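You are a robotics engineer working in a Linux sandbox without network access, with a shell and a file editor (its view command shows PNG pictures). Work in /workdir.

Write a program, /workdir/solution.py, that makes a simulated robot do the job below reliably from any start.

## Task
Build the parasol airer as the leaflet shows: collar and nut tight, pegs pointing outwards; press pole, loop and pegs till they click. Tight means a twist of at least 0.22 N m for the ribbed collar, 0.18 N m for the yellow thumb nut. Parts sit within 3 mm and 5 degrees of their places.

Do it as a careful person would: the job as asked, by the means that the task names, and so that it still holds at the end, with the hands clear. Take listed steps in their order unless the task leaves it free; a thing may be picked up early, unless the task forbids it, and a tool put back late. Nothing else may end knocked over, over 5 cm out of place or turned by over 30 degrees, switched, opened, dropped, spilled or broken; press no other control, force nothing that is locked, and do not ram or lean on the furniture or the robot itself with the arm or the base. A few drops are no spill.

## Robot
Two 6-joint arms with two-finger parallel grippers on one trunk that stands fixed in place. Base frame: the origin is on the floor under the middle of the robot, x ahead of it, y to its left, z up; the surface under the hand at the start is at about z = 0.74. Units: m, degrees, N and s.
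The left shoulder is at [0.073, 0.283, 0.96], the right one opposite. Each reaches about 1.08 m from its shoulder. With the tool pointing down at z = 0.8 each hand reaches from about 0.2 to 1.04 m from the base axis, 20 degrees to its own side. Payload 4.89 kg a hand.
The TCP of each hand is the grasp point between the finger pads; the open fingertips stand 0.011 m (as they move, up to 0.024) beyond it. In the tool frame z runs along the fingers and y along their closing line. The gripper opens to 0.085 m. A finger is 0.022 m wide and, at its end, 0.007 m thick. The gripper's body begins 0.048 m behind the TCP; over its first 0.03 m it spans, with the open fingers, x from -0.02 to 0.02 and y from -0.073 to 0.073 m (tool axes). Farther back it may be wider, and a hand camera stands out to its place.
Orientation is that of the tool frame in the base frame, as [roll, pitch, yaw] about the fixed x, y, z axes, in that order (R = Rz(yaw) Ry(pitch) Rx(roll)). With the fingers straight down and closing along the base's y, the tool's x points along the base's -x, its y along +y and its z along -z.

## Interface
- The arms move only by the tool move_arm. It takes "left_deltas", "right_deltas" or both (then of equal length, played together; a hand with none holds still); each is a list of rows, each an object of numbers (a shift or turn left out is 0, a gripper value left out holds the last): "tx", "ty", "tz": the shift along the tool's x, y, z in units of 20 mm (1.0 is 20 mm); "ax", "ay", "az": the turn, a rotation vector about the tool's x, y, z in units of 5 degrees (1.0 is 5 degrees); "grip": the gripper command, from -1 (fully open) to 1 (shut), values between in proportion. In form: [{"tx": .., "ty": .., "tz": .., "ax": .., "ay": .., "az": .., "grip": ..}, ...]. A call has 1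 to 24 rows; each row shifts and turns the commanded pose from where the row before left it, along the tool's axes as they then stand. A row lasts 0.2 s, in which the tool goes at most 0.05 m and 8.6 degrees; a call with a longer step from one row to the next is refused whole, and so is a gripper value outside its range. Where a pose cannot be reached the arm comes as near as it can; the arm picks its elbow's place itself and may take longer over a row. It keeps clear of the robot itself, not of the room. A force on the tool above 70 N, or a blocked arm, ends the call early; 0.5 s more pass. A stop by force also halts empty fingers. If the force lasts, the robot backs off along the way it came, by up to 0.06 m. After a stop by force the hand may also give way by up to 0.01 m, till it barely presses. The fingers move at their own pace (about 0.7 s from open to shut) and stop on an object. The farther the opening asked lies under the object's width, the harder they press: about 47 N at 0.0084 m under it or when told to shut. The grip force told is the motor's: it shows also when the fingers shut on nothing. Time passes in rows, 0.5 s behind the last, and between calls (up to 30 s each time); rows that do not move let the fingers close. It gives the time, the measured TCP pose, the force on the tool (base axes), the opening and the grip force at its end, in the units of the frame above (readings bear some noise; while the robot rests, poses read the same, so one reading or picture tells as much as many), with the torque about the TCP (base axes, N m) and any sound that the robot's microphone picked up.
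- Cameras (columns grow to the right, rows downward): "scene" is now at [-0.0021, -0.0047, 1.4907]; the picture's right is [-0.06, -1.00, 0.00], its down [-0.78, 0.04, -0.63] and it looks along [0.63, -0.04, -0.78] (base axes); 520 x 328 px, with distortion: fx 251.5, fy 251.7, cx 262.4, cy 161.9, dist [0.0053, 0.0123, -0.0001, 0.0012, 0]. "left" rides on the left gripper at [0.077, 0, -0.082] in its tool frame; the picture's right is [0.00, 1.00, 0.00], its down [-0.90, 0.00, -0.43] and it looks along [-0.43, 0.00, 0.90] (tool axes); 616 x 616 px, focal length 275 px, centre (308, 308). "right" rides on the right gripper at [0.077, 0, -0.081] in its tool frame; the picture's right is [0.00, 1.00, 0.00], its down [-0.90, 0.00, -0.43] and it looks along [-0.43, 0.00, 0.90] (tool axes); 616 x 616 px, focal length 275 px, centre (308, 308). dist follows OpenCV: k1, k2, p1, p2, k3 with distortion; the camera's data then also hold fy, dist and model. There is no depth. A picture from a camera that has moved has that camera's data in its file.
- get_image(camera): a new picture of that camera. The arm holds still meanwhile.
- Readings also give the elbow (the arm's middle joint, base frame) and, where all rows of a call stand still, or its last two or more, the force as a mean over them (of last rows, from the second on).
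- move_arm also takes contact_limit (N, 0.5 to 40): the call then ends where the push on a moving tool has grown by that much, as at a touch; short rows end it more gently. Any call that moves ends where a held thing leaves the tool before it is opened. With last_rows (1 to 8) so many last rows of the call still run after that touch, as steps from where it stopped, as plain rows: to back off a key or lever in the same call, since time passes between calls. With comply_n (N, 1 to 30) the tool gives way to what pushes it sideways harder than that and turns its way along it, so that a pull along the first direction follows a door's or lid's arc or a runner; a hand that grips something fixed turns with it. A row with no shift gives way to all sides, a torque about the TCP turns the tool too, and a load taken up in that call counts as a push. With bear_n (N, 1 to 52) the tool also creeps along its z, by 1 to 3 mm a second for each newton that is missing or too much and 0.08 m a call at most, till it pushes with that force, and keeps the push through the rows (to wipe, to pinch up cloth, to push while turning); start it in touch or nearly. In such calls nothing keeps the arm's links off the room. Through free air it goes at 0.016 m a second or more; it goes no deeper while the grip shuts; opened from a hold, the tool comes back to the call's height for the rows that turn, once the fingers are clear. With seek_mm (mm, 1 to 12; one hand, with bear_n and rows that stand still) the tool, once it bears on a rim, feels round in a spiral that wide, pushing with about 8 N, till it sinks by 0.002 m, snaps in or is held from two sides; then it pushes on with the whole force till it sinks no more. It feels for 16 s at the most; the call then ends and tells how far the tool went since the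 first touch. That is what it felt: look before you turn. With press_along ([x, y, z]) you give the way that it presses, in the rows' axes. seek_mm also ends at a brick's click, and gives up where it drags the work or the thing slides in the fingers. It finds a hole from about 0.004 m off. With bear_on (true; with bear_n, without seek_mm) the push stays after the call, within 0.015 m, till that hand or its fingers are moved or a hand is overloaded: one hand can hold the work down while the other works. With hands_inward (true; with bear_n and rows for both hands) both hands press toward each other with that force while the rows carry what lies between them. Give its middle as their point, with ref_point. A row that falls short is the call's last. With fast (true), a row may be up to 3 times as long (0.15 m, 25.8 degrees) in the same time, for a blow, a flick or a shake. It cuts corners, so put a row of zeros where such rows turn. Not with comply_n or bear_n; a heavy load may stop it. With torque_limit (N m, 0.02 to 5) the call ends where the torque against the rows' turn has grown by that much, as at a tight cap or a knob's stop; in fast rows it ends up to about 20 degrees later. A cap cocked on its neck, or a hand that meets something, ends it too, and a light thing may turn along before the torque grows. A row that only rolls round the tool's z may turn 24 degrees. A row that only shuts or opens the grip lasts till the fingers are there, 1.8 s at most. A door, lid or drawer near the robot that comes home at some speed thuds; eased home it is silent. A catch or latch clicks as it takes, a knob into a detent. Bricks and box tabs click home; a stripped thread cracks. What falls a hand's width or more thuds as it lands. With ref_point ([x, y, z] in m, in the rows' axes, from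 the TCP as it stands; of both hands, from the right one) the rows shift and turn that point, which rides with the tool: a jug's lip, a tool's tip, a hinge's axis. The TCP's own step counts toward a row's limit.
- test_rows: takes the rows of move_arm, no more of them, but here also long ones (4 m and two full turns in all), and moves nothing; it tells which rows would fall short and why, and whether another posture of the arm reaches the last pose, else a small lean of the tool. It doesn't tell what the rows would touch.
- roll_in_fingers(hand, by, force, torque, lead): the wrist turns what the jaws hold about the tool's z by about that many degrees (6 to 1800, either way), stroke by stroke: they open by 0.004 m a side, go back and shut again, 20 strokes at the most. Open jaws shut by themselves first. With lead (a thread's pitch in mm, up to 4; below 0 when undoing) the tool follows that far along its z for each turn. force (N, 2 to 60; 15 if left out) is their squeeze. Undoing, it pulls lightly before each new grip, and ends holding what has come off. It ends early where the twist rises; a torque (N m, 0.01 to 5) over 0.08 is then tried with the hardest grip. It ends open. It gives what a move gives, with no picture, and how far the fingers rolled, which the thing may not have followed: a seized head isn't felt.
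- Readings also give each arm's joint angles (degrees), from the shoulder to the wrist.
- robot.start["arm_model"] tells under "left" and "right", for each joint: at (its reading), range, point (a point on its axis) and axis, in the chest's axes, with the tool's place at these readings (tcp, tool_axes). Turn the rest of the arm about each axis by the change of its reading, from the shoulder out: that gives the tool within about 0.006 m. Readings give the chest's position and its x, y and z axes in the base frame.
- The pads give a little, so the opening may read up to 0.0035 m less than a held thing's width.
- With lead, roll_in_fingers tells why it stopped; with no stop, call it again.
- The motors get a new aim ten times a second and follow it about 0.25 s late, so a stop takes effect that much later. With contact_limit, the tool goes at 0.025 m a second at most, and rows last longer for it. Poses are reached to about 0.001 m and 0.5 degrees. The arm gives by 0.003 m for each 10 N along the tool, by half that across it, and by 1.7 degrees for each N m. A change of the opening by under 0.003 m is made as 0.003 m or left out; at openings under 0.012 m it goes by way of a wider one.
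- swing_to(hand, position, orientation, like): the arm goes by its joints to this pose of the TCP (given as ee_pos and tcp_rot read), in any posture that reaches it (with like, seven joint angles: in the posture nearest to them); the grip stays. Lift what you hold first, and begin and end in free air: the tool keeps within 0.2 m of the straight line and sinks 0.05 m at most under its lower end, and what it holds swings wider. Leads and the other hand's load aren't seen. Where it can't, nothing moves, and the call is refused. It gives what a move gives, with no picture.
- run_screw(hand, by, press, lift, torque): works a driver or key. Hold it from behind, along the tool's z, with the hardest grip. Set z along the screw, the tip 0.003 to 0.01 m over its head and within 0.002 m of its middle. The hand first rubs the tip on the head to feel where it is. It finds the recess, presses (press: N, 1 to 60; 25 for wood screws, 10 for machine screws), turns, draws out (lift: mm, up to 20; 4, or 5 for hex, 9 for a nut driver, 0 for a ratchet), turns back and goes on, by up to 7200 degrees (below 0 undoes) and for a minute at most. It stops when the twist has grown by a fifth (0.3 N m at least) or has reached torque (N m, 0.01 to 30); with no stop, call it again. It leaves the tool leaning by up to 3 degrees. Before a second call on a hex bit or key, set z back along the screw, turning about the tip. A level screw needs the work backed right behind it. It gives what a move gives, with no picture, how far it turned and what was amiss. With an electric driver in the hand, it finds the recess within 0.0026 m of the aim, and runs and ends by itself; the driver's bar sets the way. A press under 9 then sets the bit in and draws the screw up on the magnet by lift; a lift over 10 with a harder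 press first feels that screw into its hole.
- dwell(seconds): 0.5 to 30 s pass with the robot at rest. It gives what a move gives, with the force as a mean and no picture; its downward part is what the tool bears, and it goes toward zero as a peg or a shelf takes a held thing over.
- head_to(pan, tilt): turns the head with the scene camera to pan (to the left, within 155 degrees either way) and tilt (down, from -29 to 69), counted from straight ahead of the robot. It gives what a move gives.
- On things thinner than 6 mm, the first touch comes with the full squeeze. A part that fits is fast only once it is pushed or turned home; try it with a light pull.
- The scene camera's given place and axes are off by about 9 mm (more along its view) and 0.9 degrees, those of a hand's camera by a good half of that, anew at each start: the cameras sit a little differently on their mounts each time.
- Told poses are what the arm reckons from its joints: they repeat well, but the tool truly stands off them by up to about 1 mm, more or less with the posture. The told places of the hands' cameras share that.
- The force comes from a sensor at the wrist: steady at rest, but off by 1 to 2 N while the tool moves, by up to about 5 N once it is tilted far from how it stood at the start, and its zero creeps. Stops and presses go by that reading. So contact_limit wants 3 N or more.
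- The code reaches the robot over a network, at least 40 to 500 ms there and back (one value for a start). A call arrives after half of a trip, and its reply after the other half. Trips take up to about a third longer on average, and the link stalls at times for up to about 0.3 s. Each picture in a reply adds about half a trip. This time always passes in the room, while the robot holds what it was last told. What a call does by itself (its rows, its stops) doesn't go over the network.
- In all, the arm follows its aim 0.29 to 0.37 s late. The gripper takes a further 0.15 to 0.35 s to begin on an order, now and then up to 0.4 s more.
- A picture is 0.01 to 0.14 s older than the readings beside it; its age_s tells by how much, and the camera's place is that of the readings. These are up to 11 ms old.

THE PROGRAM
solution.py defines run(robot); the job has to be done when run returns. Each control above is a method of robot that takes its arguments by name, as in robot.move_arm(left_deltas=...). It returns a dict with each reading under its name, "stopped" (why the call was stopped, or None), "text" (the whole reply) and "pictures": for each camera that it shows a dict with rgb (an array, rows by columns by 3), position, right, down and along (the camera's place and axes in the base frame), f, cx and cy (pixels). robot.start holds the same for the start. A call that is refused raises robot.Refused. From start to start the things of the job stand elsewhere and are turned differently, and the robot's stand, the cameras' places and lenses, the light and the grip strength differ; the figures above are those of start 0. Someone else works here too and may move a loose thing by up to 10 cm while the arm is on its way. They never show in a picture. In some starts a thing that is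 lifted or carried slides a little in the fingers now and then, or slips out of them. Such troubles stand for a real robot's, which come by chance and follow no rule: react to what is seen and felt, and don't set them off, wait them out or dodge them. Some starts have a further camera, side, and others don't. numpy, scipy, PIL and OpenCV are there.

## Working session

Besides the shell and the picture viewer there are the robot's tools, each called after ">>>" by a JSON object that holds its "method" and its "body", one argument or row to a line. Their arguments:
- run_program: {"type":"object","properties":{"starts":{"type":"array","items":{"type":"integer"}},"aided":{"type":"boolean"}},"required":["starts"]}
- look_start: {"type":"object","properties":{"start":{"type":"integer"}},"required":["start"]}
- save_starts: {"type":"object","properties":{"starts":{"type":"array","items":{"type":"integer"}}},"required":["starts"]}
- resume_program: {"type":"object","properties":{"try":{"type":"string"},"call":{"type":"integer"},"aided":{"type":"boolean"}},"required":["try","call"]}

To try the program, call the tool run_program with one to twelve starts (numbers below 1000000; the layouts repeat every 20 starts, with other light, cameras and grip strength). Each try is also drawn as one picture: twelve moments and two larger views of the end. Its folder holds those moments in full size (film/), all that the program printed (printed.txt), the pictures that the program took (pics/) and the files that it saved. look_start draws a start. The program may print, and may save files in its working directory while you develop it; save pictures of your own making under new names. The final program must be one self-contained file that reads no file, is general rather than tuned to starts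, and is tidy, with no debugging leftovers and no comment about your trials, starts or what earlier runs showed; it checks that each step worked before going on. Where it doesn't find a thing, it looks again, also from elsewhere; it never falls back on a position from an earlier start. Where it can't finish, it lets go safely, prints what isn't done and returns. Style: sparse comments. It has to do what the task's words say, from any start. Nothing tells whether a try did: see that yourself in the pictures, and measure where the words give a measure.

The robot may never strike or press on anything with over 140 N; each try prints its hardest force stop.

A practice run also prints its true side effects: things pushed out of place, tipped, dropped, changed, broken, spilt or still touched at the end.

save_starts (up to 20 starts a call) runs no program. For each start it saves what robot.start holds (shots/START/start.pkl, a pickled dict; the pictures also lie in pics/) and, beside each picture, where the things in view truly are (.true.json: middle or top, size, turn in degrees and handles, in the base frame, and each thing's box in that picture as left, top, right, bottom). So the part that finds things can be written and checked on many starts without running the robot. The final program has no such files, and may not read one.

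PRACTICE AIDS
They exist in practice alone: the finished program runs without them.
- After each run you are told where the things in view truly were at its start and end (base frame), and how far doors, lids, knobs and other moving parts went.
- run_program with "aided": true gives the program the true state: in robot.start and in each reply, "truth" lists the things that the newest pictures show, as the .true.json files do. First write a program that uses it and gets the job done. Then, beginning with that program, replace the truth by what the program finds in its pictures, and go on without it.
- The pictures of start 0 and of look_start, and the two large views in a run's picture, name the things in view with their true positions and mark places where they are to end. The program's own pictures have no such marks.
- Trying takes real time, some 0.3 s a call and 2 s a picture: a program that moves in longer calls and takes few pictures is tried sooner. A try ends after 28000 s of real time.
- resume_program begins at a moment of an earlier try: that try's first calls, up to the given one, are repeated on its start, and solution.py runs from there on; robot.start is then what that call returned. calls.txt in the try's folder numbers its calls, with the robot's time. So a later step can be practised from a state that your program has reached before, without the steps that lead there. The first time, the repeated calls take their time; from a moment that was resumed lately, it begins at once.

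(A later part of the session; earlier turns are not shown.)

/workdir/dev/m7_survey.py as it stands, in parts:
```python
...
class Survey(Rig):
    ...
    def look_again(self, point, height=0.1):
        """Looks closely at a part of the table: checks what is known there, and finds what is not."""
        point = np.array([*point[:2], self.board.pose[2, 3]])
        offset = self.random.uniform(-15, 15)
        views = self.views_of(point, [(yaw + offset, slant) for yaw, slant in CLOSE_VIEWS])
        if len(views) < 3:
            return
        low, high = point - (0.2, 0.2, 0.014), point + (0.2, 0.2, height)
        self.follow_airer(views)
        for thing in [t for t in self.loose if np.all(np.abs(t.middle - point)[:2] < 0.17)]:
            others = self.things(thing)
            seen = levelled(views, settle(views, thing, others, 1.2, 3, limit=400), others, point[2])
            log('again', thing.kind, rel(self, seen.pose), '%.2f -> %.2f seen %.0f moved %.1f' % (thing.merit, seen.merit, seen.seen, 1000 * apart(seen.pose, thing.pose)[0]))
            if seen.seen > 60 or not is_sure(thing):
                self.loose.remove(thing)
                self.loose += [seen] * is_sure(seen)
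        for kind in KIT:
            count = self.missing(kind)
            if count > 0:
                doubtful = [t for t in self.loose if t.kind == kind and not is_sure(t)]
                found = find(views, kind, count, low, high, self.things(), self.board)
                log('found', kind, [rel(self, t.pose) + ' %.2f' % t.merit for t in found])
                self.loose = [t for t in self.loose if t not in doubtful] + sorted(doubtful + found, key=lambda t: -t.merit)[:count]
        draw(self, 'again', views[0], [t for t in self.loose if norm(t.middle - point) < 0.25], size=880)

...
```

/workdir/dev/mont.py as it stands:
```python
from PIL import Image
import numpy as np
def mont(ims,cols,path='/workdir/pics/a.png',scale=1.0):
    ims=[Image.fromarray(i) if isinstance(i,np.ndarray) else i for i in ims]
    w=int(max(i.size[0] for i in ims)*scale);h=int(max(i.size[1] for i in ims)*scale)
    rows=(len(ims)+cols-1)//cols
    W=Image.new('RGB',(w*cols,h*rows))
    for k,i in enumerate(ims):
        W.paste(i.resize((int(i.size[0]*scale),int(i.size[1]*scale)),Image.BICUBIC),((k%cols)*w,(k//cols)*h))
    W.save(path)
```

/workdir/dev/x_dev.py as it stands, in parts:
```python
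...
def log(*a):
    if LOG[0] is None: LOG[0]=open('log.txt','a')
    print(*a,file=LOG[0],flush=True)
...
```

View /workdir/runs/023_start29/film.png

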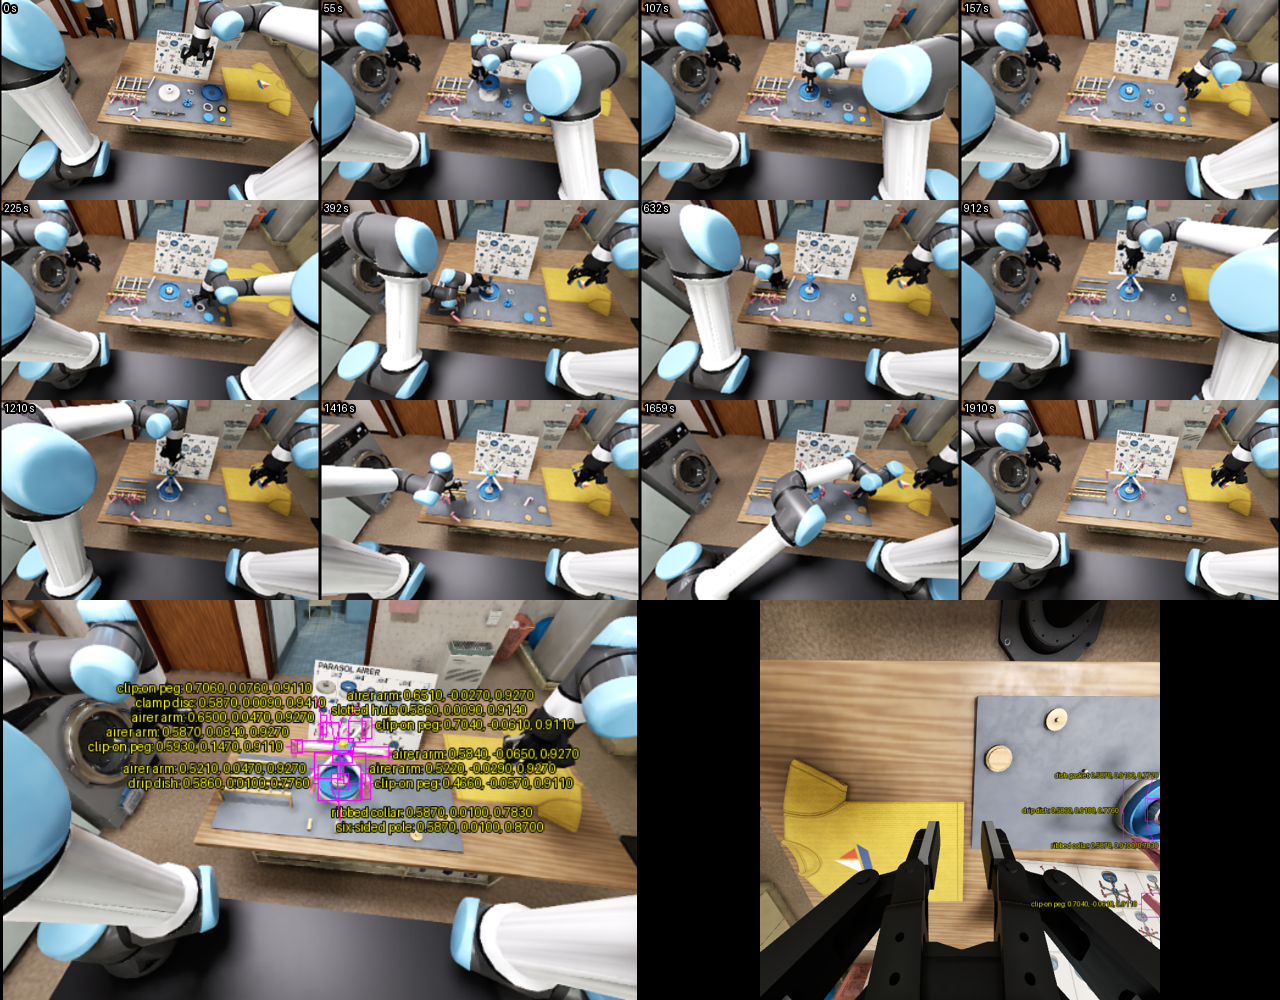

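```bash
cd /workdir/dev; sed -i 's/self.loose += \[seen\] \* is_sure(seen)/self.loose += [seen] if is_sure(seen) else []/' m7_survey.py; ls -l --time-style=full-iso ../runs/023_start29/ck_0[0-3]*.pkl ../runs/023_start29/log.txt ../runs/023_start25/log.txt | cut -c30-; cat > lg2.sh <<'E'
#!/bin/bash
# lg2.sh RUN [width]: only the program's own log lines (no robot replies)
cat /workdir/runs/$1*/log.txt | grep -v -E '^#[0-9]+ t|^== |^ +|^Type|^Trace|^twist|^urgent \[\]' | sed -E 's/^(plan [a-z]+ \([^)]*\)) \([^)]*\)/\1/; s/ o[0-9]+ \([^)]*\) \([^)]*\)//g' | uniq | cut -c1-${2:-150}
E
chmod +x lg2.sh; ./lg2.sh 023_start29 | grep -v TypeError | head -150
```

```text
8 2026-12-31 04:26:41.018689212 +0000 ../runs/023_start25/log.txt
7 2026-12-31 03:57:51.650209810 +0000 ../runs/023_start29/ck_018.pkl
5 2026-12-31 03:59:36.218792077 +0000 ../runs/023_start29/ck_035.pkl
2 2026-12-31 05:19:13.298804426 +0000 ../runs/023_start29/log.txt
survey (585.4 10.0 748.8) (-0.0 -0.0 -0.0) pe0.42 pe0.42 pe0.41 pe0.47 pe0.43 pe0.41 ar0.70 ar0.69 ar0.68 ar0.65 ar0.66 ar0.59 di0.56 hu0.52 di0.50 nu
plan dish (35.2 -294.7 0.0) right 0.59 w4 | right 0.00 w4
pre dish (-0.5 0.0 -0.1) (0.4 0.4 -0.0) 0.49 253
held dish (-0.1 -0.3 2.0) (-0.1 -0.8 -0.1) 0.47 171
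goal (-0.4 1.6 -0.6) (0.1 -0.1 -0.0) 0.58 206
height -0.1 (0.5 -0.4)
after dish (0.1 -0.1 -0.1) (0.2 0.1 0.0) 0.54 223
plan gasket (-99.3 -344.2 10.0) right 0.30 w57 | right 0.79 w57
pre gasket (-1.0 -0.9 -0.1) (0.3 1.1 0.0) 0.53 153
held gasket (-0.1 -0.0 -0.1) (-0.2 -1.7 -0.0) 0.46 157
goal (0.5 -1.4 0.0) (-0.0 0.0 -0.0) 0.53 111
gasket at 0.3
gasket at 0.7
plan collar (-94.6 -254.7 0.0) right 0.18 w58 | right 0.06 w58
pre collar (-0.2 2.0 0.0) (0.1 0.0 0.0) 0.05 176
TROUBLE Trouble('the collar is not where it was') 
airer (0.0 0.0 0.0) (0.0 -0.0 0.0) 0.43 1306
again hub (-75.8 -124.2 0.0) (-0.0 -0.0 -132.5) 0.52 -> 0.52 seen 981 moved 0.1

airer (-0.4 -0.6 -0.0) (-0.0 -0.0 -0.0) 0.40 996
again disc (-167.7 -249.8 7.5) (0.0 0.0 0.0) 0.50 -> 0.49 seen 533 moved 0.4

airer (-0.3 -0.3 0.0) (-0.0 -0.0 -0.0) 0.39 935
again nut (-169.4 -334.3 0.0) (0.0 -0.0 125.4) 0.48 -> 0.47 seen 595 moved 0.2

airer (-0.9 -0.3 -0.0) (0.0 0.0 -0.0) 0.39 934
again collar (-95.0 -252.6 0.0) (-0.0 0.0 -44.2) 0.00 -> 0.02 seen 865 moved 2.1

airer (-0.1 0.7 0.0) (0.0 0.0 -0.0) 0.43 1447
again loop (35.6 -127.6 11.9) (99.6 1.7 -24.8) 0.69 -> 0.64 seen 588 moved 0.6

airer (-0.5 0.7 0.0) (0.0 0.0 0.0) 0.43 1462
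found hub ['(-75.8 -124.0 0.0) (-0.0 -0.0 -132.7) 0.51']
found disc ['(-167.7 -249.8 7.5) (0.0 0.0 0.0) 0.50']
found nut ['(-169.4 -334.2 0.0) (-0.0 0.0 -18.6) 0.48']
found collar ['(-101.5 -202.6 0.0) (-0.0 0.0 -17.2) 0.50']
found loop ['(35.4 -127.7 12.1) (-99.6 -1.8 155.4) 0.64']
plan collar (-101.5 -202.6 0.0) right 0.18 w58 | right 0.06 w58
pre collar (-0.2 0.3 -0.0) (0.1 -0.6 -0.0) 0.47 176
held collar (-0.8 0.0 -0.4) (-0.3 -1.8 -0.0) 0.42 163
goal (0.3 0.1 -0.2) (0.0 -0.0 -0.0) 0.55 146
height 6.4 (-0.7 0.0)
after collar (-0.6 -0.2 -0.1) (0.2 -0.4 -0.0) 0.55 147
tight True 2.7
plan pole (-164.5 100.0 19.7) left 1.92 w16 | left 2.20 w16
pre pole (-0.4 0.7 0.1) (-0.1 0.0 -0.0) 0.77 196
held pole (-1.0 0.0 2.0) (0.1 -0.7 0.2) 0.75 97
goal (0.3 -1.3 0.5) (0.0 0.0 -0.1) 0.57 122
height 1.4 (1.0 -1.4)
height -0.1 (1.2 -1.8)
plan hub (-75.8 -124.0 0.0) right 0.13 w57 | right 0.00 w57
pre hub (-0.4 0.2 -0.0) (0.1 0.0 0.3) 0.66 208
held hub (0.1 -0.0 0.5) (-0.3 0.7 -0.4) 0.63 194
goal (-0.3 1.0 -0.0) (0.0 -0.0 -0.0) 0.47 95
height 0.0 (0.0 -0.1)
after hub (-0.4 0.0 -0.1) (-0.1 -0.1 0.5) 0.65 197
urgent [('loop', '(26 -149 8)')]
plan loop (35.4 -127.7 12.1) right 0.62 w35 | right -1.97 w35
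pre loop (0.6 -0.4 0.0) (-0.0 0.0 0.3) 0.67 128
airer (-0.5 -0.6 -0.0) (-0.0 0.0 -0.1) 0.45 818
again disc (-166.8 -250.3 7.5) (0.0 0.0 0.0) 0.50 -> 0.51 seen 436 moved 1.0

airer (-1.2 -0.1 0.0) (-0.0 0.0 -0.0) 0.40 677
again nut (-169.1 -334.8 0.0) (-0.0 0.0 -18.2) 0.48 -> 0.44 seen 576 moved 0.6

airer (-0.3 -0.6 -0.0) (-0.0 0.0 -0.1) 0.46 902
again loop (14.4 -299.6 11.7) (-99.9 -1.1 89.3) 0.50 -> 0.65 seen 658 moved 2.1

airer (-1.0 -0.6 0.0) (-0.0 -0.0 0.0) 0.42 766
found disc ['(-166.9 -250.2 7.5) (0.0 0.0 0.0) 0.50']
found nut ['(-168.9 -334.7 0.0) (-0.0 0.0 -18.0) 0.43']
found loop ['(14.4 -299.5 11.6) (99.5 1.7 -90.8) 0.66']
plan arm (-15.2 361.1 18.8) left 0.60 w10 | left 0.69 w10
pre arm (0.2 0.5 -0.0) (-0.0 0.2 0.0) 0.76 137
held arm (-0.6 0.3 -0.0) (0.5 -4.1 -0.5) 0.64 62
goal (0.7 -0.5 0.1) (0.0 -0.0 0.1) 0.74 360
height -2.3 (0.9 -0.4)
after arm (0.4 -0.1 -0.4) (0.1 5.9 -0.1) 0.71 135
plan arm (-15.3 324.3 18.9) left 0.62 w10 | left 0.64 w10
pre arm (0.4 0.3 -0.0) (-0.1 0.4 -0.0) 0.76 137
held arm (-0.2 0.0 2.3) (0.0 3.5 0.1) 0.56 78
goal (-0.1 -0.6 0.6) (0.0 0.0 -0.2) 0.66 348
height -1.2 (0.0 -0.6)
after arm (1.4 -0.0 -0.7) (-0.2 6.1 -0.1) 0.61 125
plan arm (-15.3 250.5 18.8) left 0.63 w10 | left 1.06 w10
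pre arm (-0.1 0.2 -0.0) (-0.0 0.2 0.0) 0.79 137
held arm (-0.8 0.1 2.0) (0.4 -0.4 -0.0) 0.75 71
goal (0.0 0.2 0.6) (0.0 0.0 0.5) 0.61 322
height -2.1 (-0.1 0.2)
after arm (0.4 0.1 0.4) (1.0 4.6 -0.4) 0.71 131
plan arm (-15.4 213.4 18.9) left 0.64 w10 | left 1.06 w10
pre arm (-0.2 0.3 -0.0) (0.2 0.2 -0.1) 0.79 138
held arm (-1.5 0.0 0.7) (0.0 0.4 0.2) 0.68 68
goal (-0.4 -0.3 0.5) (0.0 0.0 -1.2) 0.71 292
height 0.0 (-0.2 0.1)
after arm (-0.5 1.1 -2.2) (-0.6 0.9 0.6) 0.67 132
plan arm (133.0 119.6 9.4) right 1.23 w10 | right 1.54 w10
pre arm (0.8 0.7 -0.1) (0.2 -0.5 0.1) 0.72 144
held arm (-0.3 -0.2 1.8) (0.1 -1.7 -0.2) 0.65 67
goal (-0.2 1.3 0.0) (0.0 -0.0 0.3) 0.47 270
height 0.5 (-1.1 0.3)
after arm (-0.3 0.0 -0.3) (-0.0 2.2 0.2) 0.62 132
plan arm (-149.5 196.8 5.2) left 2.46 w12 | left 0.84 w12 | right 0.84 w10 | right 1.32 w10
pre arm (-0.4 -0.2 0.0) (0.9 0.2 0.1) 0.67 164
held arm (0.6 -0.3 0.8) (0.2 -0.8 0.0) 0.70 109
taker sees 2 (-0.8 3.3 0.0) (0.5 0.2 1.0) 0.65
held arm (0.2 0.0 0.0) (-0.0 0.4 -0.0) 0.63 71
goal (0.3 0.1 -0.4) (-0.0 0.0 0.3) 0.46 234
height 1.4 (0.3 -0.0)
after arm (-2.3 -0.2 -0.1) (0.2 1.5 -0.1) 0.63 130
star (-0.3 -0.7 -0.0) (0.0 -0.0 -0.5) 0.49
arm (17.4 -10.0 175.9) (0.0 3.2 -30.4) 0.72 [-0.63 -0.28]
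arm (0.1 -20.0 176.0) (-0.0 2.9 -90.6) 0.77 [-0.66 -0.42]
arm (17.2 8.9 175.9) (0.0 2.4 29.4) 0.74 [-0.92 -0.39]
arm (-16.3 -9.9 176.0) (0.0 2.2 -150.5) 0.56 [ 0.14 -0.33]
arm (-16.4 9.1 175.9) (0.0 2.6 149.6) 0.60 [ 0.6  -0.26]
arm (1.0 18.8 176.0) (0.0 2.8 89.6) 0.79 [-0.44 -0.28]
plan disc (-166.9 -250.2 7.5) right 0.13 w57 | right 0.18 w57
pre disc (-1.2 0.5 0.3) (0.9 -0.8 -0.0) 0.62 106
held disc (0.6 0.0 0.5) (0.1 -0.6 0.0) 0.62 98
goal (-0.4 -0.0 0.0) (0.0 -0.0 0.0) 0.46 146
height -0.2 (0.2 -0.0)
after disc (-0.1 0.3 0.1) (0.1 -0.1 -0.0) 0.59 105
plan nut (-168.9 -334.7 0.0) right 0.29 w32 | right 0.02 w32
pre nut (-1.5 0.0 -0.0) (-0.0 -0.4 -0.0) 0.53 117
held nut (0.4 -0.1 0.2) (-0.0 0.3 0.0) 0.59 105
goal (0.5 0.5 0.6) (0.0 -0.0 -0.0) 0.52 126
height 23.3 (-0.3 -0.3)
height 15.2 (-0.4 -0.4)
height 5.5 (-0.6 -0.8)
after nut (-0.7 -1.0 1.7) (0.5 -0.0 -0.6) 0.61 116
tight True 0.0
star (-1.2 -2.1 -0.0) (-0.0 -0.0 -1.5) 0.32
arm (16.9 -11.0 176.1) (-0.2 2.1 -35.1) 0.61 [-5.22 -4.9 ]
arm (-0.5 -21.8 176.1) (-0.1 2.0 -94.1) 0.71 [-3.67 -3.94]
arm (16.2 7.5 176.0) (-0.1 1.4 25.2) 0.61 [-5.   -4.59]
arm (-17.9 -10.3 176.0) (0.0 1.2 -151.2) 0.51 [-0.5  -1.04]
arm (-16.6 9.3 176.3) (0.1 1.3 150.5) 0.55 [1.54 0.63]
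arm (0.9 17.4 176.1) (0.0 1.8 88.7) 0.73 [-0.86 -1.09]
star (-0.5 -1.0 0.0) (0.0 0.0 0.1) 0.44
arm (16.7 -10.4 176.0) (0.0 -0.0 -29.9) 0.67 [-1.14  0.29]
arm (0.0 -19.8 176.1) (0.0 -0.2 -93.3) 0.75 [-2.79 -3.11]
arm (17.5 8.1 176.0) (-0.0 0.1 30.9) 0.72 [-0.71  1.09]
arm (-18.3 -11.2 176.2) (0.1 0.2 -150.8) 0.51 [ 0.25 -0.59]
arm (-16.3 8.8 176.3) (0.1 0.4 151.2) 0.60 [2.31 1.37]
arm (0.7 17.3 176.4) (0.0 0.4 89.4) 0.80 [-0.21 -0.43]
star (0.1 0.1 -0.0) (-0.0 -0.0 0.1) 0.49
arm (16.7 -10.4 176.0) (0.0 -0.0 -29.6) 0.68 [-0.89  0.55]
arm (0.2 -19.0 176.2) (0.0 -0.3 -92.9) 0.73 [-2.41 -2.75]
arm (17.5 8.2 175.9) (-0.0 0.1 31.0) 0.70 [-0.59  1.19]
```

```bash
cd /workdir/dev; ./lg2.sh 023_start29 130 | grep -v -E 'TypeError|^again|^airer|^$' | tail -n +123 | grep -v '^pre ' | cut -c1-130
```

```text
arm (0.2 -19.0 176.2) (0.0 -0.3 -92.9) 0.73 [-2.41 -2.75]
arm (17.5 8.2 175.9) (-0.0 0.1 31.0) 0.70 [-0.59  1.19]
arm (-18.1 -11.0 176.4) (0.1 0.8 -150.6) 0.54 [ 0.27 -0.48]
arm (-16.0 9.1 176.0) (0.0 -0.0 149.3) 0.62 [ 0.63 -0.51]
arm (0.8 17.6 176.5) (0.0 0.4 89.5) 0.81 [-0.24 -0.35]
plan loop (14.4 -299.5 11.6) right 0.80 w35 | right 1.11 w35 | left 1.06 w6 | left 0.00 w6
held loop (0.7 0.5 0.2) (-0.8 -0.4 -0.1) 0.53 121
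taker sees 2 (0.8 -0.2 3.1) (-1.7 1.1 0.5) 0.62
held loop (0.4 0.0 0.1) (0.0 0.5 0.1) 0.82 25
goal (0.4 -1.5 0.0) (-0.0 0.0 -0.0) 0.40 310
height 0.7 (-1.2 0.4)
height -1.0 (-1.0 0.2)
urgent [('peg', '(-64 218 12)')]
plan peg (-48.0 239.4 15.5) left 1.83 w12 | left -1.79 w12
found peg ['(-35.2 -284.4 16.4) (80.7 -1.3 60.9) 0.45']
plan peg (-99.1 207.6 71.5) right 1.27 w14 | right 0.24 w14
held peg (-1.0 0.0 -0.3) (0.0 0.1 -0.1) 0.42 45
goal (-5.4 0.1 -0.0) (-0.0 0.0 -2.0) 0.64 114
height 3.4 (-0.2 -0.8)
height -3.3 (0.2 -1.2)
plan peg (-99.1 245.5 71.5) right 1.38 w14 | right 0.27 w14
TROUBLE Trouble('the peg slipped in the fingers') 
found peg ['(-99.0 245.5 71.3) (0.1 2.1 178.1) 0.47', '(-99.0 283.4 71.2) (-0.1 2.2 -179.4) 0.46', '(-77.8 332.4 15.0) (80.9 -0.5 
plan peg (-99.0 283.4 71.2) right 1.56 w14 | right 0.27 w14
held peg (0.5 0.0 0.2) (-0.1 0.3 -0.2) 0.49 42
goal (1.0 2.3 -0.0) (0.0 -0.0 0.1) 0.61 115
height 4.5 (-0.4 -0.7)
height -2.3 (0.7 0.2)
plan peg (-99.0 245.5 71.3) left 1.15 w14 | left 1.26 w14
held peg (0.4 0.0 0.4) (0.1 -0.5 0.1) 0.69 146
goal (1.6 1.8 0.1) (-0.0 0.0 -0.1) 0.66 72
height 5.5 (1.0 -0.6)
height -3.6 (1.7 -2.3)
plan peg (-35.2 -284.4 16.4) right 0.20 w13 | right 0.66 w13 | left 0.77 w14 | left 0.96 w14
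held peg (0.7 -0.1 -4.4) (0.4 -6.3 0.5) 0.58 69
taker sees 2 (0.2 -10.6 0.7) (-6.4 1.1 -0.4) 0.63
held peg (-0.8 -0.0 -0.1) (0.4 0.9 0.3) 0.70 43
goal (-0.4 2.2 0.0) (0.0 -0.0 -0.4) 0.68 111
height 3.9 (0.2 0.3)
height -2.2 (1.0 -0.3)
plan peg (-190.1 204.9 18.0) left 0.23 w13 | left 0.63 w13 | right 0.53 w14 | right 1.52 w14
TROUBLE Trouble('the peg slipped in the fingers') 
found peg ['(-77.7 332.6 15.7) (80.8 0.2 67.0) 0.48', '(-49.0 248.6 15.8) (-80.9 -0.9 167.9) 0.39']
plan peg (-77.7 332.6 15.7) left 1.34 w29 | left -1.83 w29
found peg ['(-36.2 -272.4 16.7) (81.4 0.9 -29.3) 0.51']
plan peg (-36.2 -272.4 16.7) right 0.21 w13 | right 0.67 w13 | left 0.71 w14 | left 1.59 w14
held peg (-1.8 0.0 -0.8) (-0.2 0.4 -0.8) 0.52 121
taker sees 2 (0.1 1.8 -0.6) (-0.3 0.5 0.2) 0.69
held peg (0.4 0.0 2.5) (-1.1 1.3 -0.3) 0.61 48
goal (-0.8 2.8 -0.1) (0.0 -0.0 0.2) 0.77 110
height 5.9 (0.2 -0.7)
height -1.2 (2.3 -0.3)
plan peg (-49.0 248.6 15.8) right 3.33 w15 | right 0.67 w15 | left 0.69 w14 | left 1.93 w14
TROUBLE Trouble('the right hand did not arrive') 
found peg ['(-49.0 248.7 15.5) (-81.1 -0.6 167.8) 0.43']
plan peg (-49.0 248.7 15.5) right 3.67 w15 | right 0.68 w15 | left 0.83 w14 | left 1.93 w14
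held peg (-1.1 -0.1 0.1) (3.4 -1.0 -5.0) 0.48 80
taker sees 2 (1.0 1.5 0.8) (0.5 -0.2 -0.4) 0.68
held peg (-1.3 -0.0 1.1) (-0.5 0.1 -0.0) 0.70 145
goal (-0.9 1.0 -0.4) (-0.0 0.0 0.7) 0.66 82
height 3.7 (0.4 -0.7)
height -3.7 (0.2 -0.5)
star (0.5 -0.8 -0.0) (0.0 0.0 -0.1) 0.48
arm (18.1 -11.3 175.7) (0.0 1.0 -29.0) 0.66 [0.36 1.16]
arm (0.3 -20.9 176.1) (-0.0 -0.9 -92.6) 0.69 [-2.37 -2.42]
arm (17.8 8.3 175.9) (-0.0 0.1 30.7) 0.68 [0.28 0.83]
arm (-16.0 -10.4 176.4) (0.1 0.7 -149.2) 0.57 [0.56 0.94]
arm (-15.7 8.6 176.0) (0.0 0.8 149.7) 0.57 [ 0.19 -0.16]
arm (1.1 18.1 176.4) (0.0 0.4 88.6) 0.69 [-0.83 -1.25]
star (0.1 -0.0 0.0) (0.0 0.0 0.2) 0.56
arm (18.3 -11.3 175.7) (0.0 1.0 -28.8) 0.65 [0.57 1.38]
arm (1.0 -20.0 176.0) (0.0 0.0 -91.6) 0.72 [-1.15 -1.43]
arm (18.0 8.1 175.8) (-0.0 0.2 30.9) 0.70 [0.26 1.11]
arm (-15.8 -10.4 176.4) (0.1 0.7 -148.9) 0.58 [0.91 1.25]
arm (-15.6 8.5 176.0) (0.0 0.7 149.8) 0.58 [0.33 0.01]
arm (1.1 18.0 176.4) (0.0 0.4 88.7) 0.74 [-0.75 -1.12]
END 1910.4
```

```bash
cd /workdir/dev; L=../runs/023_start29/log.txt; sed -n '800,823p;985,1008p;1118,1124p' $L | grep -v -E '^again|^airer|^==|swing_to' | cut -c1-330; echo; grep -B14 -m1 '^tight' $L | cut -c1-260
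```

```text
height -3.3 (0.2 -1.2)
#581 t1338 n1  R p(-4.4 -130.9 210.4) e(0.3 0.0 -0.9) 0.0 F(2 -0 2) M(0.00 0.28 0.02) g23.6/0 
#582 t1340 n5  R p(-4.7 -131.1 259.7) e(-0.1 -0.6 -0.7) 0.0 F(2 -0 1) M(0.00 0.24 -0.01) g23.6/0 
urgent []
plan peg (-99.1 245.5 71.5) (0.1 1.8 -179.5) right 1.38 w14 o30 (-102.9 245.5 98.9) (179.9 -1.8 0.5) | right 0.27 w14 o24 (113.6 -66.8 215.1) (180.0 0.0 150.4)
#583 t1346 n21  R p(-104.0 245.6 148.8) e(0.4 -0.0 0.0) 0.3 F(2 0 2) M(-0.07 0.24 0.00) g23.6/0 
#584 t1347 n1  R p(-104.0 245.6 148.7) e(0.4 -0.0 -0.1) 0.3 F(2 -0 2) M(0.01 0.23 0.00) g29.6/0 
pre peg (0.6 0.7 -0.0) (-0.2 -0.6 0.2) 0.52 102
#586 t1351 n12 contact_limit=10 R p(-102.3 245.8 98.7) e(0.3 -0.6 -0.1) 0.3 F(2 0 1) M(-0.07 0.28 0.01) g29.6/0 
#587 t1352 n1  R p(-102.3 246.3 98.7) e(0.3 -0.1 -0.1) 0.4 F(2 3 2) M(0.01 0.28 0.02) g13.2/39 
#588 t1354 n7 contact_limit=15 R p(-102.0 246.5 120.3) e(0.6 0.1 -10.5) 0.3 F(1 0 2) M(-0.02 0.21 0.01) g0.0/28 row 4 (right hand): the held thing left the tool; the commanded pose is now the measured one
TROUBLE Trouble('the peg slipped in the fingers') 
#590 t1359 n17  R p(-100.1 -420.0 269.7) e(-0.1 -0.0 -0.3) 0.2 F(1 0 1) M(-0.11 0.19 0.00) g0.0/28 
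#591 t1361 n6  L p(-60.9 251.0 160.1) e(0.9 -0.2 0.1) 0.2 F(-0 1 0) M(-0.12 -0.10 0.06) g28.4/0 
#592 t1363 n1  L p(-61.1 251.0 160.1) e(0.7 -0.2 0.1) 0.2 F(-0 1 0) M(-0.11 -0.10 0.06) g85.2/0 
#594 t1365 n5  L p(-141.6 261.1 162.6) e(0.4 -0.8 0.8) 0.1 F(0 -0 0) M(0.02 0.01 -0.01) g85.2/0 
#596 t1368 n7  L p(-102.1 278.8 163.2) e(0.4 -0.3 0.2) 0.2 F(0 0 -0) M(-0.05 -0.03 -0.01) g85.2/0 
#598 t1372 n15  L p(-69.7 201.9 206.4) e(0.3 -0.2 0.1) 0.3 F(-1 0 -0) M(-0.04 -0.17 0.00) g85.2/0 
#600 t1374 n7  L p(-127.6 214.1 162.3) e(0.4 -0.5 0.5) 0.3 F(-1 -1 1) M(0.04 -0.05 0.04) g85.2/0 
height -2.2 (1.0 -0.3)
#727 t1570 n1  L p(113.0 65.2 211.7) e(0.2 -0.2 -0.8) 0.0 F(-1 0 0) M(-0.03 -0.11 0.04) g23.6/0 
#728 t1572 n5  L p(112.8 65.3 261.2) e(0.2 0.4 -0.5) 0.0 F(-1 0 -0) M(-0.06 -0.10 0.03) g23.6/0 
urgent []
plan peg (-190.1 204.9 18.0) (71.4 8.3 152.9) left 0.23 w13 o29 (-225.5 182.5 25.3) (-171.7 -0.0 -117.1) | left 0.63 w13 o27 (-51.5 265.6 132.5) (-180.0 35.7 90.0) | right 0.53 w14 o28 (-68.5 214.4 167.5) (144.3 -0.0 -180.0) | right 1.52 w14 o24 (-111.1 64.2 215.0) (180.0 0.0 -30.7)
#729 t1576 n12  L p(-231.8 186.3 74.2) e(0.0 0.5 -0.5) 0.3 F(-1 0 0) M(-0.03 -0.11 0.05) g23.6/0 
#730 t1577 n1  L p(-231.8 186.4 74.2) e(0.0 0.6 -0.5) 0.2 F(-0 0 0) M(-0.03 -0.07 0.04) g28.4/0 
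pre peg (0.5 -2.6 0.1) (1.1 0.9 -1.5) 0.63 142
#732 t1581 n12 contact_limit=10 L p(-225.1 180.5 24.7) e(0.1 0.0 -0.7) 0.2 F(-1 0 0) M(-0.02 -0.11 0.05) g28.4/0 
#733 t1583 n1  L p(-225.3 180.4 24.6) e(-0.1 -0.1 -0.8) 0.2 F(-1 -0 0) M(-0.01 -0.09 0.05) g13.2/38 
#734 t1585 n7 contact_limit=15 L p(-225.4 180.6 57.0) e(-0.2 0.1 -0.4) 0.2 F(-0 0 -0) M(-0.06 -0.11 0.03) g13.2/38 
#735 t1589 n19  L p(-54.7 293.5 169.7) e(-3.3 27.9 37.2) 2.7 F(0 0 -1) M(-0.16 -0.04 -0.05) g0.0/32 heard: thud | row 14 (left hand): the held thing left the tool; the commanded pose is now the measured one
TROUBLE Trouble('the peg slipped in the fingers') 
#737 t1592 n8  L p(-18.9 277.3 160.4) e(0.4 -0.2 0.4) 0.0 F(-1 0 -0) M(-0.11 -0.15 0.06) g0.0/31 
#738 t1594 n1  L p(-18.9 277.3 160.3) e(0.4 -0.2 0.3) 0.1 F(-1 0 -0) M(-0.10 -0.13 0.06) g85.2/0 
#740 t1596 n5  L p(-99.9 287.7 162.1) e(-0.4 -0.3 0.3) 0.3 F(-0 -0 0) M(0.03 -0.05 0.02) g85.2/0 
#742 t1599 n7  L p(-60.4 304.6 163.2) e(-0.3 -0.7 0.2) 0.2 F(-1 1 -0) M(-0.14 -0.14 0.05) g85.2/0 
#744 t1603 n15  L p(-27.6 228.1 206.1) e(-0.2 -0.4 -0.2) 0.0 F(-1 0 -0) M(-0.09 -0.13 0.04) g85.2/0 
#746 t1606 n7  L p(-85.3 240.3 162.2) e(0.0 -0.4 0.4) 0.4 F(-1 -1 1) M(0.04 -0.06 0.03) g85.2/0 
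urgent []
plan peg (-49.0 248.6 15.8) (-80.9 -0.9 167.9) right 3.33 w15 o26 (-59.6 270.3 45.1) (166.1 -0.0 -102.1) | right 0.67 w15 o29 (-35.3 -248.2 143.3) (178.2 -40.5 142.7) | left 0.69 w14 o28 (-84.7 -231.8 156.7) (140.1 8.5 60.1) | left 1.93 w14 o24 (-111.1 64.2 215.0) (-180.0 -0.0 149.3)
#832 t1768 n7  L p(-99.7 420.5 268.6) e(0.2 0.5 -1.4) 0.3 F(-1 -0 -0) M(-0.01 -0.17 0.05) g23.6/0 
#834 t1773 n18  R p(-45.2 266.4 88.6) e(2.6 -1.4 -5.0) 0.5 F(1 0 2) M(-0.12 0.12 0.03) g26.4/0 J[42.9, 62.0, 0.0, 38.7, 92.5, 78.6, -35.4] TEST every row is in reach 
TROUBLE Trouble('the right hand did not arrive') 

#138 t249 n1  R p(0.1 0.7 107.2) e(-0.3 0.3 0.0) 0.2 F(0 -0 0) M(0.01 0.07 0.00) g68.8/0 
#139 t250 n1  R p(-0.0 0.8 107.3) e(-0.4 0.4 0.1) 0.2 F(0 0 0) M(0.00 0.11 0.00) g72.8/0 
#140 t254 n12 contact_limit=10 R p(0.4 0.5 57.2) e(0.0 0.1 0.0) 0.2 F(0 -0 0) M(0.00 -0.01 0.01) g72.8/0 
#141 t326 roll_in_fingers by=1500 lead=2 torque=0.07 force=20 R p(0.5 0.2 53.2) e(0.1 -0.2 -4.0) 139.1 F(0 -0 1) M(0.02 0.00 0.01) g71.6/0 fingers rolled: 1040.0 | strokes: 7
#142 t327 swing_to position=[0.59 0.01 0.8 ] orientation=[-179.9   -0.1   55.9] R p(0.5 0.2 53.2) e(0.1 -0.2 -4.0) 139.1 F(0 -0 1) M(0.05 0.01 0.01) g71.6/0 
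#143 t350 roll_in_fingers by=1500 lead=2 torque=0.07 force=20 R p(0.5 0.1 53.5) e(0.0 -0.1 0.3) 160.5 F(-0 -0 1) M(0.00 -0.04 0.01) g71.6/0 fingers rolled: 38.0 | strokes: 2 | stopped: the twist at the wrist rose to the torque asked for
#144 t351 swing_to position=[0.59 0.01 0.8 ] orientation=[ 179.8    0.1 -104.6] R p(0.5 0.1 53.5) e(0.0 -0.1 0.3) 160.5 F(-0 -0 1) M(-0.01 -0.03 0.00) g71.6/0 
#145 t352 n1  R p(0.6 0.1 53.5) e(0.1 0.0 0.0) 0.0 F(-0 0 1) M(-0.06 -0.01 0.01) g71.6/0 
#146 t355 n1  R p(0.6 0.1 53.7) e(0.1 0.0 0.2) 0.0 F(-0 -0 1) M(-0.02 0.05 0.02) g58.8/39 
twist 0.01
#147 t356 n1  R p(0.6 0.1 53.7) e(0.1 0.0 0.2) 0.7 F(1 0 1) M(0.06 0.07 0.32) g58.8/38 
twist 0.31
#148 t357 n1  R p(0.6 0.1 53.7) e(0.1 0.0 0.2) 0.9 F(-0 -0 1) M(-0.05 -0.15 0.44) g58.8/39 
twist 0.43
tight True 2.7
```

```bash
cd /workdir/dev; grep -B12 -A12 -m1 'gasket is not' ../runs/023_start23/log.txt | grep -v -E '^==|swing_to'| cut -c1-260;  grep -B8 -A5 -m1 'arm slipped' ../runs/023_start25/log.txt | grep -v -E '^==|swing_to'| cut -c1-300; python3 - <<'E'
from mont import mont; from PIL import Image; import glob
F=glob.glob('/workdir/runs/023_start23/o_*gasket*.jpg')+glob.glob('/workdir/runs/023_start29/o_*gasket*.jpg')
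mont([Image.open(f) for f in sorted(F)],5,scale=.7)
E
```

```text
after dish (0.1 -0.4 -0.2) (0.0 0.1 0.0) 0.49 225
plan gasket (-99.7 -343.9 10.0) (-0.0 0.0 -0.0) right 0.30 w57 o73 (-99.7 -343.9 30.9) (-180.0 -0.0 -165.0) | right 0.79 w57 o67 (-0.2 1.9 42.1) (-180.0 0.0 -165.0)
#36 t74 n9  R p(-100.6 -343.9 80.0) e(-0.9 -0.1 -0.9) 0.3 F(0 -0 1) M(0.05 0.08 -0.01) g14.1/0 
#37 t75 n1  R p(-99.8 -343.8 80.1) e(-0.1 0.0 -0.8) 0.2 F(1 -0 0) M(0.06 0.10 0.00) g74.1/0 
pre gasket (-0.0 -0.8 -0.1) (0.2 1.3 0.0) 0.47 151
#39 t79 n12 contact_limit=10 R p(-99.7 -344.8 29.9) e(0.0 -0.2 -0.8) 0.2 F(1 -0 0) M(0.06 0.13 0.00) g74.1/0 
#40 t80 n1  R p(-99.8 -344.9 29.9) e(-0.1 -0.3 -0.8) 0.2 F(1 -0 0) M(0.06 0.17 0.01) g56.6/4 
#41 t82 n7 contact_limit=15 R p(-99.8 -344.9 62.5) e(-0.1 -0.3 -0.2) 0.2 F(1 0 -1) M(-0.01 0.19 -0.02) g55.9/0 
#42 t86 n11  R p(32.9 10.8 92.7) e(-0.7 -0.2 0.5) 0.2 F(2 -1 1) M(0.09 0.23 0.00) g55.9/0 
#44 t87 n3  R p(-0.4 2.4 83.0) e(-0.2 0.4 0.8) 0.4 F(1 -1 0) M(0.14 0.10 -0.01) g55.9/0 
held gasket (-0.8 -0.1 -0.7) (-3.0 -5.1 0.1) 0.17 156
TROUBLE Trouble('the gasket is not held as it was') 
#46 t90 n9  R p(-50.1 -260.2 54.8) e(-0.1 -0.2 -0.1) 0.2 F(1 -0 -0) M(0.09 0.17 0.00) g55.9/0 
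#47 t92 n8 contact_limit=5 R p(-49.7 -260.0 21.4) e(0.3 -0.0 -0.5) 0.2 F(1 -0 0) M(0.08 0.09 0.01) g55.9/0 
#48 t94 n1  R p(-49.6 -260.0 21.3) e(0.4 -0.0 -0.6) 0.2 F(0 -1 0) M(0.11 0.06 0.01) g71.8/0 
#49 t96 n5  R p(-49.1 -259.8 71.6) e(0.6 0.4 0.3) 0.0 F(0 -1 -1) M(0.15 0.08 -0.01) g71.8/0 
#50 t97 n5  R p(-2.7 -252.6 152.7) e(-0.4 0.5 -0.3) 0.1 F(-0 -1 0) M(0.12 -0.09 -0.03) g71.8/0 
#51 t99 n1  R p(-2.7 -252.6 152.7) e(-0.4 0.5 -0.3) 0.1 F(-0 -0 0) M(0.06 -0.05 -0.02) g84.7/0 
#53 t100 n5  R p(-74.6 -238.9 157.2) e(-0.6 -0.5 0.1) 0.3 F(2 -1 -1) M(0.17 0.17 0.00) g84.7/0 
#55 t103 n7  R p(-37.3 -236.5 158.0) e(0.1 -0.2 -0.1) 0.3 F(1 0 1) M(-0.04 0.14 -0.03) g84.7/0 
#57 t107 n15  R p(-40.1 -285.5 158.0) e(-0.0 -0.7 -0.1) 0.1 F(0 -0 -0) M(0.05 0.02 0.00) g84.7/0 
#59 t109 n7  R p(-76.1 -280.2 156.8) e(-0.7 -0.3 -0.3) 0.2 F(1 -1 -0) M(0.15 0.15 0.04) g84.7/0 
airer (-0.8 -1.9 -0.0) (0.0 0.0 0.0) 0.37 993
plan arm (-15.2 176.4 19.1) (-0.1 0.2 -0.0) right 0.71 w10 o26 (6.8 176.4 47.3) (-179.9 -0.2 180.0) | right 0.78 w10 o20 (1.7 -40.2 204.2) (-180.0 0.0 91.4)
#189 t445 n10  R p(6.8 176.5 97.6) e(-0.1 0.0 0.4) 0.2 F(1 1 1) M(-0.15 0.08 -0.02) g19.9/0 
#190 t446 n1  R p(7.0 176.1 97.5) e(0.1 -0.4 0.3) 0.2 F(0 1 1) M(-0.14 0.06 -0.02) g25.9/0 
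pre arm (-0.0 1.7 -0.0) (-0.0 0.0 0.1) 0.81 137
#192 t451 n12 contact_limit=10 R p(6.4 178.0 47.1) e(-0.4 -0.1 -0.2) 0.2 F(0 1 1) M(-0.13 0.08 -0.02) g25.9/0 
#193 t452 n1  R p(6.4 178.0 47.1) e(-0.4 -0.1 -0.2) 0.2 F(1 1 1) M(-0.14 0.06 -0.03) g10.1/36 
#194 t454 n7 contact_limit=15 R p(6.5 178.1 77.8) e(-0.3 0.0 -1.5) 0.2 F(-0 1 -0) M(-0.15 -0.01 -0.05) g0.0/30 row 6 (right hand): the held thing left the tool; the commanded pose is now the measured one
TROUBLE Trouble('the arm slipped in the fingers') 
#196 t459 n17  R p(-99.8 -420.1 269.9) e(0.1 -0.0 -0.0) 0.3 F(0 0 0) M(-0.05 0.05 -0.02) g0.0/30 
#197 t462 n7  L p(13.2 208.0 157.3) e(-0.0 -0.1 0.1) 0.1 F(0 -0 -1) M(-0.01 0.03 0.00) g85.2/0 
#199 t464 n7  L p(58.0 207.0 158.8) e(-0.1 0.3 0.3) 0.3 F(-0 -1 -1) M(0.10 -0.03 -0.02) g85.2/0 
#201 t467 n11  L p(4.5 157.7 157.3) e(-0.6 0.2 0.1) 0.2 F(-0 0 0) M(-0.09 -0.06 -0.02) g85.2/0 
```

View /workdir/pics/a.png

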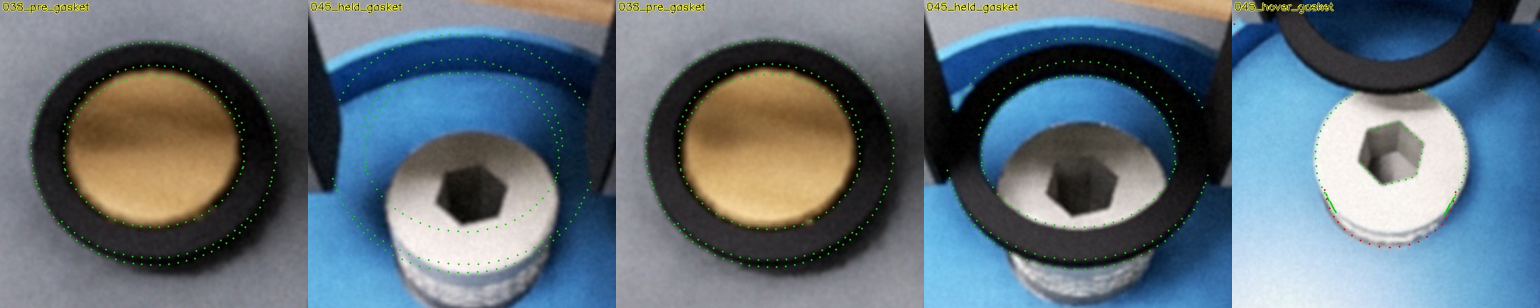

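```bash
cd /workdir/runs; for r in 010 011 012 013 014 023_start29 023_start25; do echo "== $r"; cat $r*/log.txt | grep -E 'g(4[5-9]|5[0-6])\.[0-9]/' | head -7 | cut -c1-170; done
```

```text
== 010
#36 t45 n5  R p(-99.8 -344.2 66.5) e(0.3 -0.3 -0.2) 0.2 F(0 -0 0) M(0.05 0.03 -0.01) g54.5/0 stopped in row 5 (right hand): the held thing left the tool; the commanded po
#37 t48 n11  R p(-1.4 0.6 81.0) e(-0.9 0.8 -0.3) 0.1 F(0 0 0) M(-0.01 0.00 -0.02) g54.5/0 
#39 t50 n3  R p(-1.7 1.2 68.1) e(-0.5 0.2 0.4) 0.1 F(1 -0 0) M(0.08 0.10 -0.01) g54.5/0 
#40 t52 n5 contact_limit=4 R p(-2.0 1.2 43.3) e(-0.8 0.2 10.6) 0.2 F(1 -0 1) M(-0.03 0.11 0.00) g54.5/0 stopped in row 4 (right hand): the force on the tool changed by as
== 011
== 012
#37 t57 n5  R p(-100.4 -343.9 55.5) e(-0.8 -0.3 -5.1) 0.2 F(1 -0 -0) M(0.06 0.11 -0.01) g50.8/0 stopped in row 4 (right hand): the held thing left the tool; the commanded
== 013
#38 t47 n1  R p(-100.8 -343.8 31.4) e(-0.7 0.1 -0.3) 0.2 F(1 -0 -2) M(0.10 0.03 -0.03) g53.1/5 
#39 t48 n1  R p(-100.8 -343.8 31.9) e(-0.7 0.1 -1.8) 0.2 F(1 -0 -5) M(0.09 0.02 -0.04) g53.1/5 
#41 t49 n2  R p(-100.6 -343.8 35.6) e(-0.5 0.1 -2.1) 0.2 F(0 -0 0) M(0.05 0.06 -0.02) g52.0/1 stopped in row 1 (right hand): the held thing left the tool; the commanded p
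#49 t59 n1  R p(-100.7 -343.9 25.8) e(-0.6 -0.0 -1.9) 0.2 F(1 -0 -2) M(0.01 0.09 0.01) g55.7/24 
#50 t61 n1  R p(-100.8 -343.7 27.3) e(-0.7 0.2 -2.4) 0.5 F(0 1 0) M(-0.07 0.11 0.19) g49.9/37 
#51 t62 n1  R p(-100.8 -343.8 27.4) e(-0.7 0.1 -4.3) 0.3 F(0 0 -5) M(-0.37 0.06 -0.25) g49.9/37 
#53 t63 n2  R p(-100.3 -344.0 31.8) e(-0.2 -0.1 -3.9) 0.3 F(-1 2 -19) M(-0.45 0.10 0.18) g49.9/36 
== 014
#36 t49 n1  R p(-101.0 -344.1 28.1) e(-0.6 0.0 0.5) 0.4 F(0 0 0) M(-0.05 0.07 0.00) g56.8/1 
#37 t51 n5  R p(-100.7 -343.9 57.6) e(-0.3 0.2 -0.0) 0.4 F(0 0 0) M(-0.01 0.04 -0.01) g56.8/1 
#38 t55 n13  R p(-0.6 0.0 77.1) e(-0.6 0.0 -0.5) 0.4 F(1 0 -0) M(-0.08 0.12 -0.01) g56.8/1 
#40 t56 n3  R p(-1.9 0.5 72.1) e(-0.5 -0.5 -0.5) 0.5 F(1 -0 0) M(0.05 0.11 -0.01) g56.8/1 
#41 t60 n12 contact_limit=4 R p(-1.4 1.0 48.6) e(0.0 -0.0 0.0) 0.5 F(0 0 -0) M(-0.02 0.05 0.00) g56.4/0 
== 023_start29
#40 t90 n1  R p(-100.7 -344.9 31.1) e(-0.3 0.2 0.4) 0.3 F(-0 0 0) M(-0.02 -0.05 0.02) g56.8/0 
#41 t92 n7 contact_limit=15 R p(-100.8 -345.1 63.1) e(-0.4 -0.0 0.4) 0.4 F(-0 0 1) M(0.01 -0.02 0.00) g56.8/1 
#42 t95 n11  R p(33.6 10.4 92.1) e(0.2 -0.3 -0.0) 0.3 F(-0 -0 1) M(0.00 -0.04 0.01) g56.8/0 
#44 t97 n3  R p(-0.3 1.2 81.9) e(0.1 -0.4 -0.2) 0.4 F(-0 1 0) M(-0.09 -0.06 0.00) g56.8/1 
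#46 t100 n10 contact_limit=7 R p(0.1 0.4 55.5) e(-0.2 -0.0 -0.5) 0.5 F(-0 1 1) M(0.01 -0.04 -0.01) g56.8/1 
#49 t105 n1  R p(1.6 0.6 105.5) e(0.1 -0.6 -0.1) 0.0 F(-0 -0 1) M(0.00 -0.08 0.00) g45.6/0 
#50 t107 n7  R p(0.3 -0.1 81.5) e(0.2 -0.3 -0.3) 0.3 F(0 0 1) M(0.00 0.00 0.00) g45.6/0 
== 023_start25
#40 t84 n1  R p(-99.9 -344.7 30.6) e(-0.3 -0.3 -0.2) 0.1 F(-0 -0 0) M(0.01 -0.01 -0.01) g56.9/1 
#41 t86 n7 contact_limit=15 R p(-99.7 -344.4 62.5) e(-0.1 0.0 -0.3) 0.1 F(0 -0 -0) M(0.02 0.01 -0.01) g56.9/1 
#42 t89 n11  R p(33.6 9.4 91.6) e(-0.1 0.4 -0.5) 0.1 F(0 0 0) M(-0.04 0.01 -0.03) g56.9/1 
#44 t90 n3  R p(-0.3 0.5 81.7) e(-0.2 0.6 -0.4) 0.2 F(0 -0 0) M(0.04 0.02 0.00) g56.9/1 
#46 t93 n9 contact_limit=7 R p(-0.5 0.6 56.8) e(-0.8 0.0 0.4) 0.2 F(0 1 2) M(-0.10 0.06 -0.01) g56.9/0 
#49 t98 n1  R p(-0.6 0.7 106.8) e(-0.0 0.1 0.1) 0.0 F(0 0 0) M(-0.03 0.02 -0.03) g45.6/0 
#50 t100 n7  R p(0.2 0.8 81.7) e(-0.2 0.2 -0.1) 0.2 F(0 -0 0) M(0.02 0.02 0.01) g45.6/0 cat: '011*/log.txt': No such file or directory
```

```bash
cd /workdir/runs; awk '/^star/{n++} n>=2 && n<=3' 023_start29/log.txt | grep -E 'g(9|1[0-9])\.[0-9]/|^star' | cut -c1-200;  awk '/^star/{n++} n==5' 023_start29/log.txt | grep -E 'g(9|1[0-9])\.[0-9]/|^star' | cut -c1-200; grep -E 'roll_in|^twist|^tight' 023_start29/log.txt 023_start25/log.txt | sed -E 's/.*log.txt://; s/by=.*force=20//' | cut -c1-220
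```

```text
star (-1.2 -2.1 -0.0) (-0.0 -0.0 -1.5) 0.32
#433 t1078 n1  L p(84.4 -49.5 202.2) e(-2.2 -0.4 -0.0) 0.5 F(-0 -2 0) M(-0.04 -0.04 0.05) g10.4/1 
#440 t1090 n1  L p(-3.7 -98.2 202.1) e(-4.2 0.2 -0.1) 0.4 F(-4 -0 1) M(-0.01 0.11 -0.04) g11.2/3 J[33.6, 34.6, 0.0, 72.7, 107.4, 90.1, -57.0] TEST every row is in reach 
#448 t1104 n1  L p(85.8 49.5 202.8) e(-1.1 -0.7 0.6) 0.7 F(2 -2 1) M(-0.02 -0.11 0.05) g11.2/1 
star (-0.5 -1.0 0.0) (0.0 0.0 0.1) 0.44
#460 t1126 n1  L p(-2.9 -98.3 202.1) e(-3.4 0.1 -0.1) 0.4 F(-3 -0 1) M(0.09 0.01 -0.01) g11.2/2 J[33.7, 34.7, 0.0, 72.5, 107.3, 90.3, -56.7] TEST every row is in reach 
#466 t1139 n1  L p(-87.0 51.4 202.1) e(-2.0 0.7 -0.1) 0.4 F(-1 -1 1) M(0.04 0.04 0.02) g10.4/1 
star (0.5 -0.8 -0.0) (0.0 0.0 -0.1) 0.48
#905 t1895 n1  L p(-0.3 -100.3 200.6) e(-1.2 -0.3 -1.6) 0.5 F(-5 0 0) M(-0.04 -0.07 0.00) g10.8/2 
#141 t326 roll_in_fingers  R p(0.5 0.2 53.2) e(0.1 -0.2 -4.0) 139.1 F(0 -0 1) M(0.02 0.00 0.01) g71.6/0 fingers rolled: 1040.0 | strokes: 7
#143 t350 roll_in_fingers  R p(0.5 0.1 53.5) e(0.0 -0.1 0.3) 160.5 F(-0 -0 1) M(0.00 -0.04 0.01) g71.6/0 fingers rolled: 38.0 | strokes: 2 | stopped: the twist at the wrist rose to the torque asked for
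twist 0.01
twist 0.31
twist 0.43
tight True 2.7
#398 t912 roll_in_fingers  R p(0.5 0.3 228.5) e(-0.3 -0.6 -2.9) 139.8 F(1 -0 1) M(0.03 0.09 0.00) g47.2/0 fingers rolled: 860.0 | strokes: 6
#400 t982 roll_in_fingers  R p(0.9 0.3 226.3) e(0.4 0.0 -2.2) 0.3 F(1 -0 1) M(0.04 0.10 0.01) g47.2/0 fingers rolled: 900.0 | strokes: 6
#402 t1032 roll_in_fingers  R p(0.7 0.3 225.7) e(-0.2 0.0 -0.7) 152.8 F(1 -0 2) M(0.05 0.10 0.01) g47.2/0 fingers rolled: 381.0 | strokes: 5 | stopped: the twist at the wrist rose to the torque asked for
twist 0.00
twist 0.10
twist 0.14
twist 0.15
twist 0.14
twist 0.11
twist 0.15
twist 0.10
twist 0.12
twist 0.15
twist 0.20
twist 0.21
twist 0.26
twist 0.27
twist 0.27
twist 0.31
twist 0.31
twist 0.36
tight True 0.0
#77 t213 roll_in_fingers  R p(0.7 0.9 54.3) e(-0.3 -0.1 -2.2) 139.6 F(0 -0 0) M(0.07 0.02 -0.01) g72.5/0 fingers rolled: 860.0 | strokes: 6
#79 t252 roll_in_fingers  R p(1.0 1.0 54.2) e(0.3 0.1 -0.1) 141.0 F(0 -0 0) M(0.01 0.05 -0.02) g72.5/0 fingers rolled: 181.0 | strokes: 4 | stopped: the twist at the wrist rose to the torque asked for
twist -0.03
twist 0.34
twist 0.41
tight True 3.4
```

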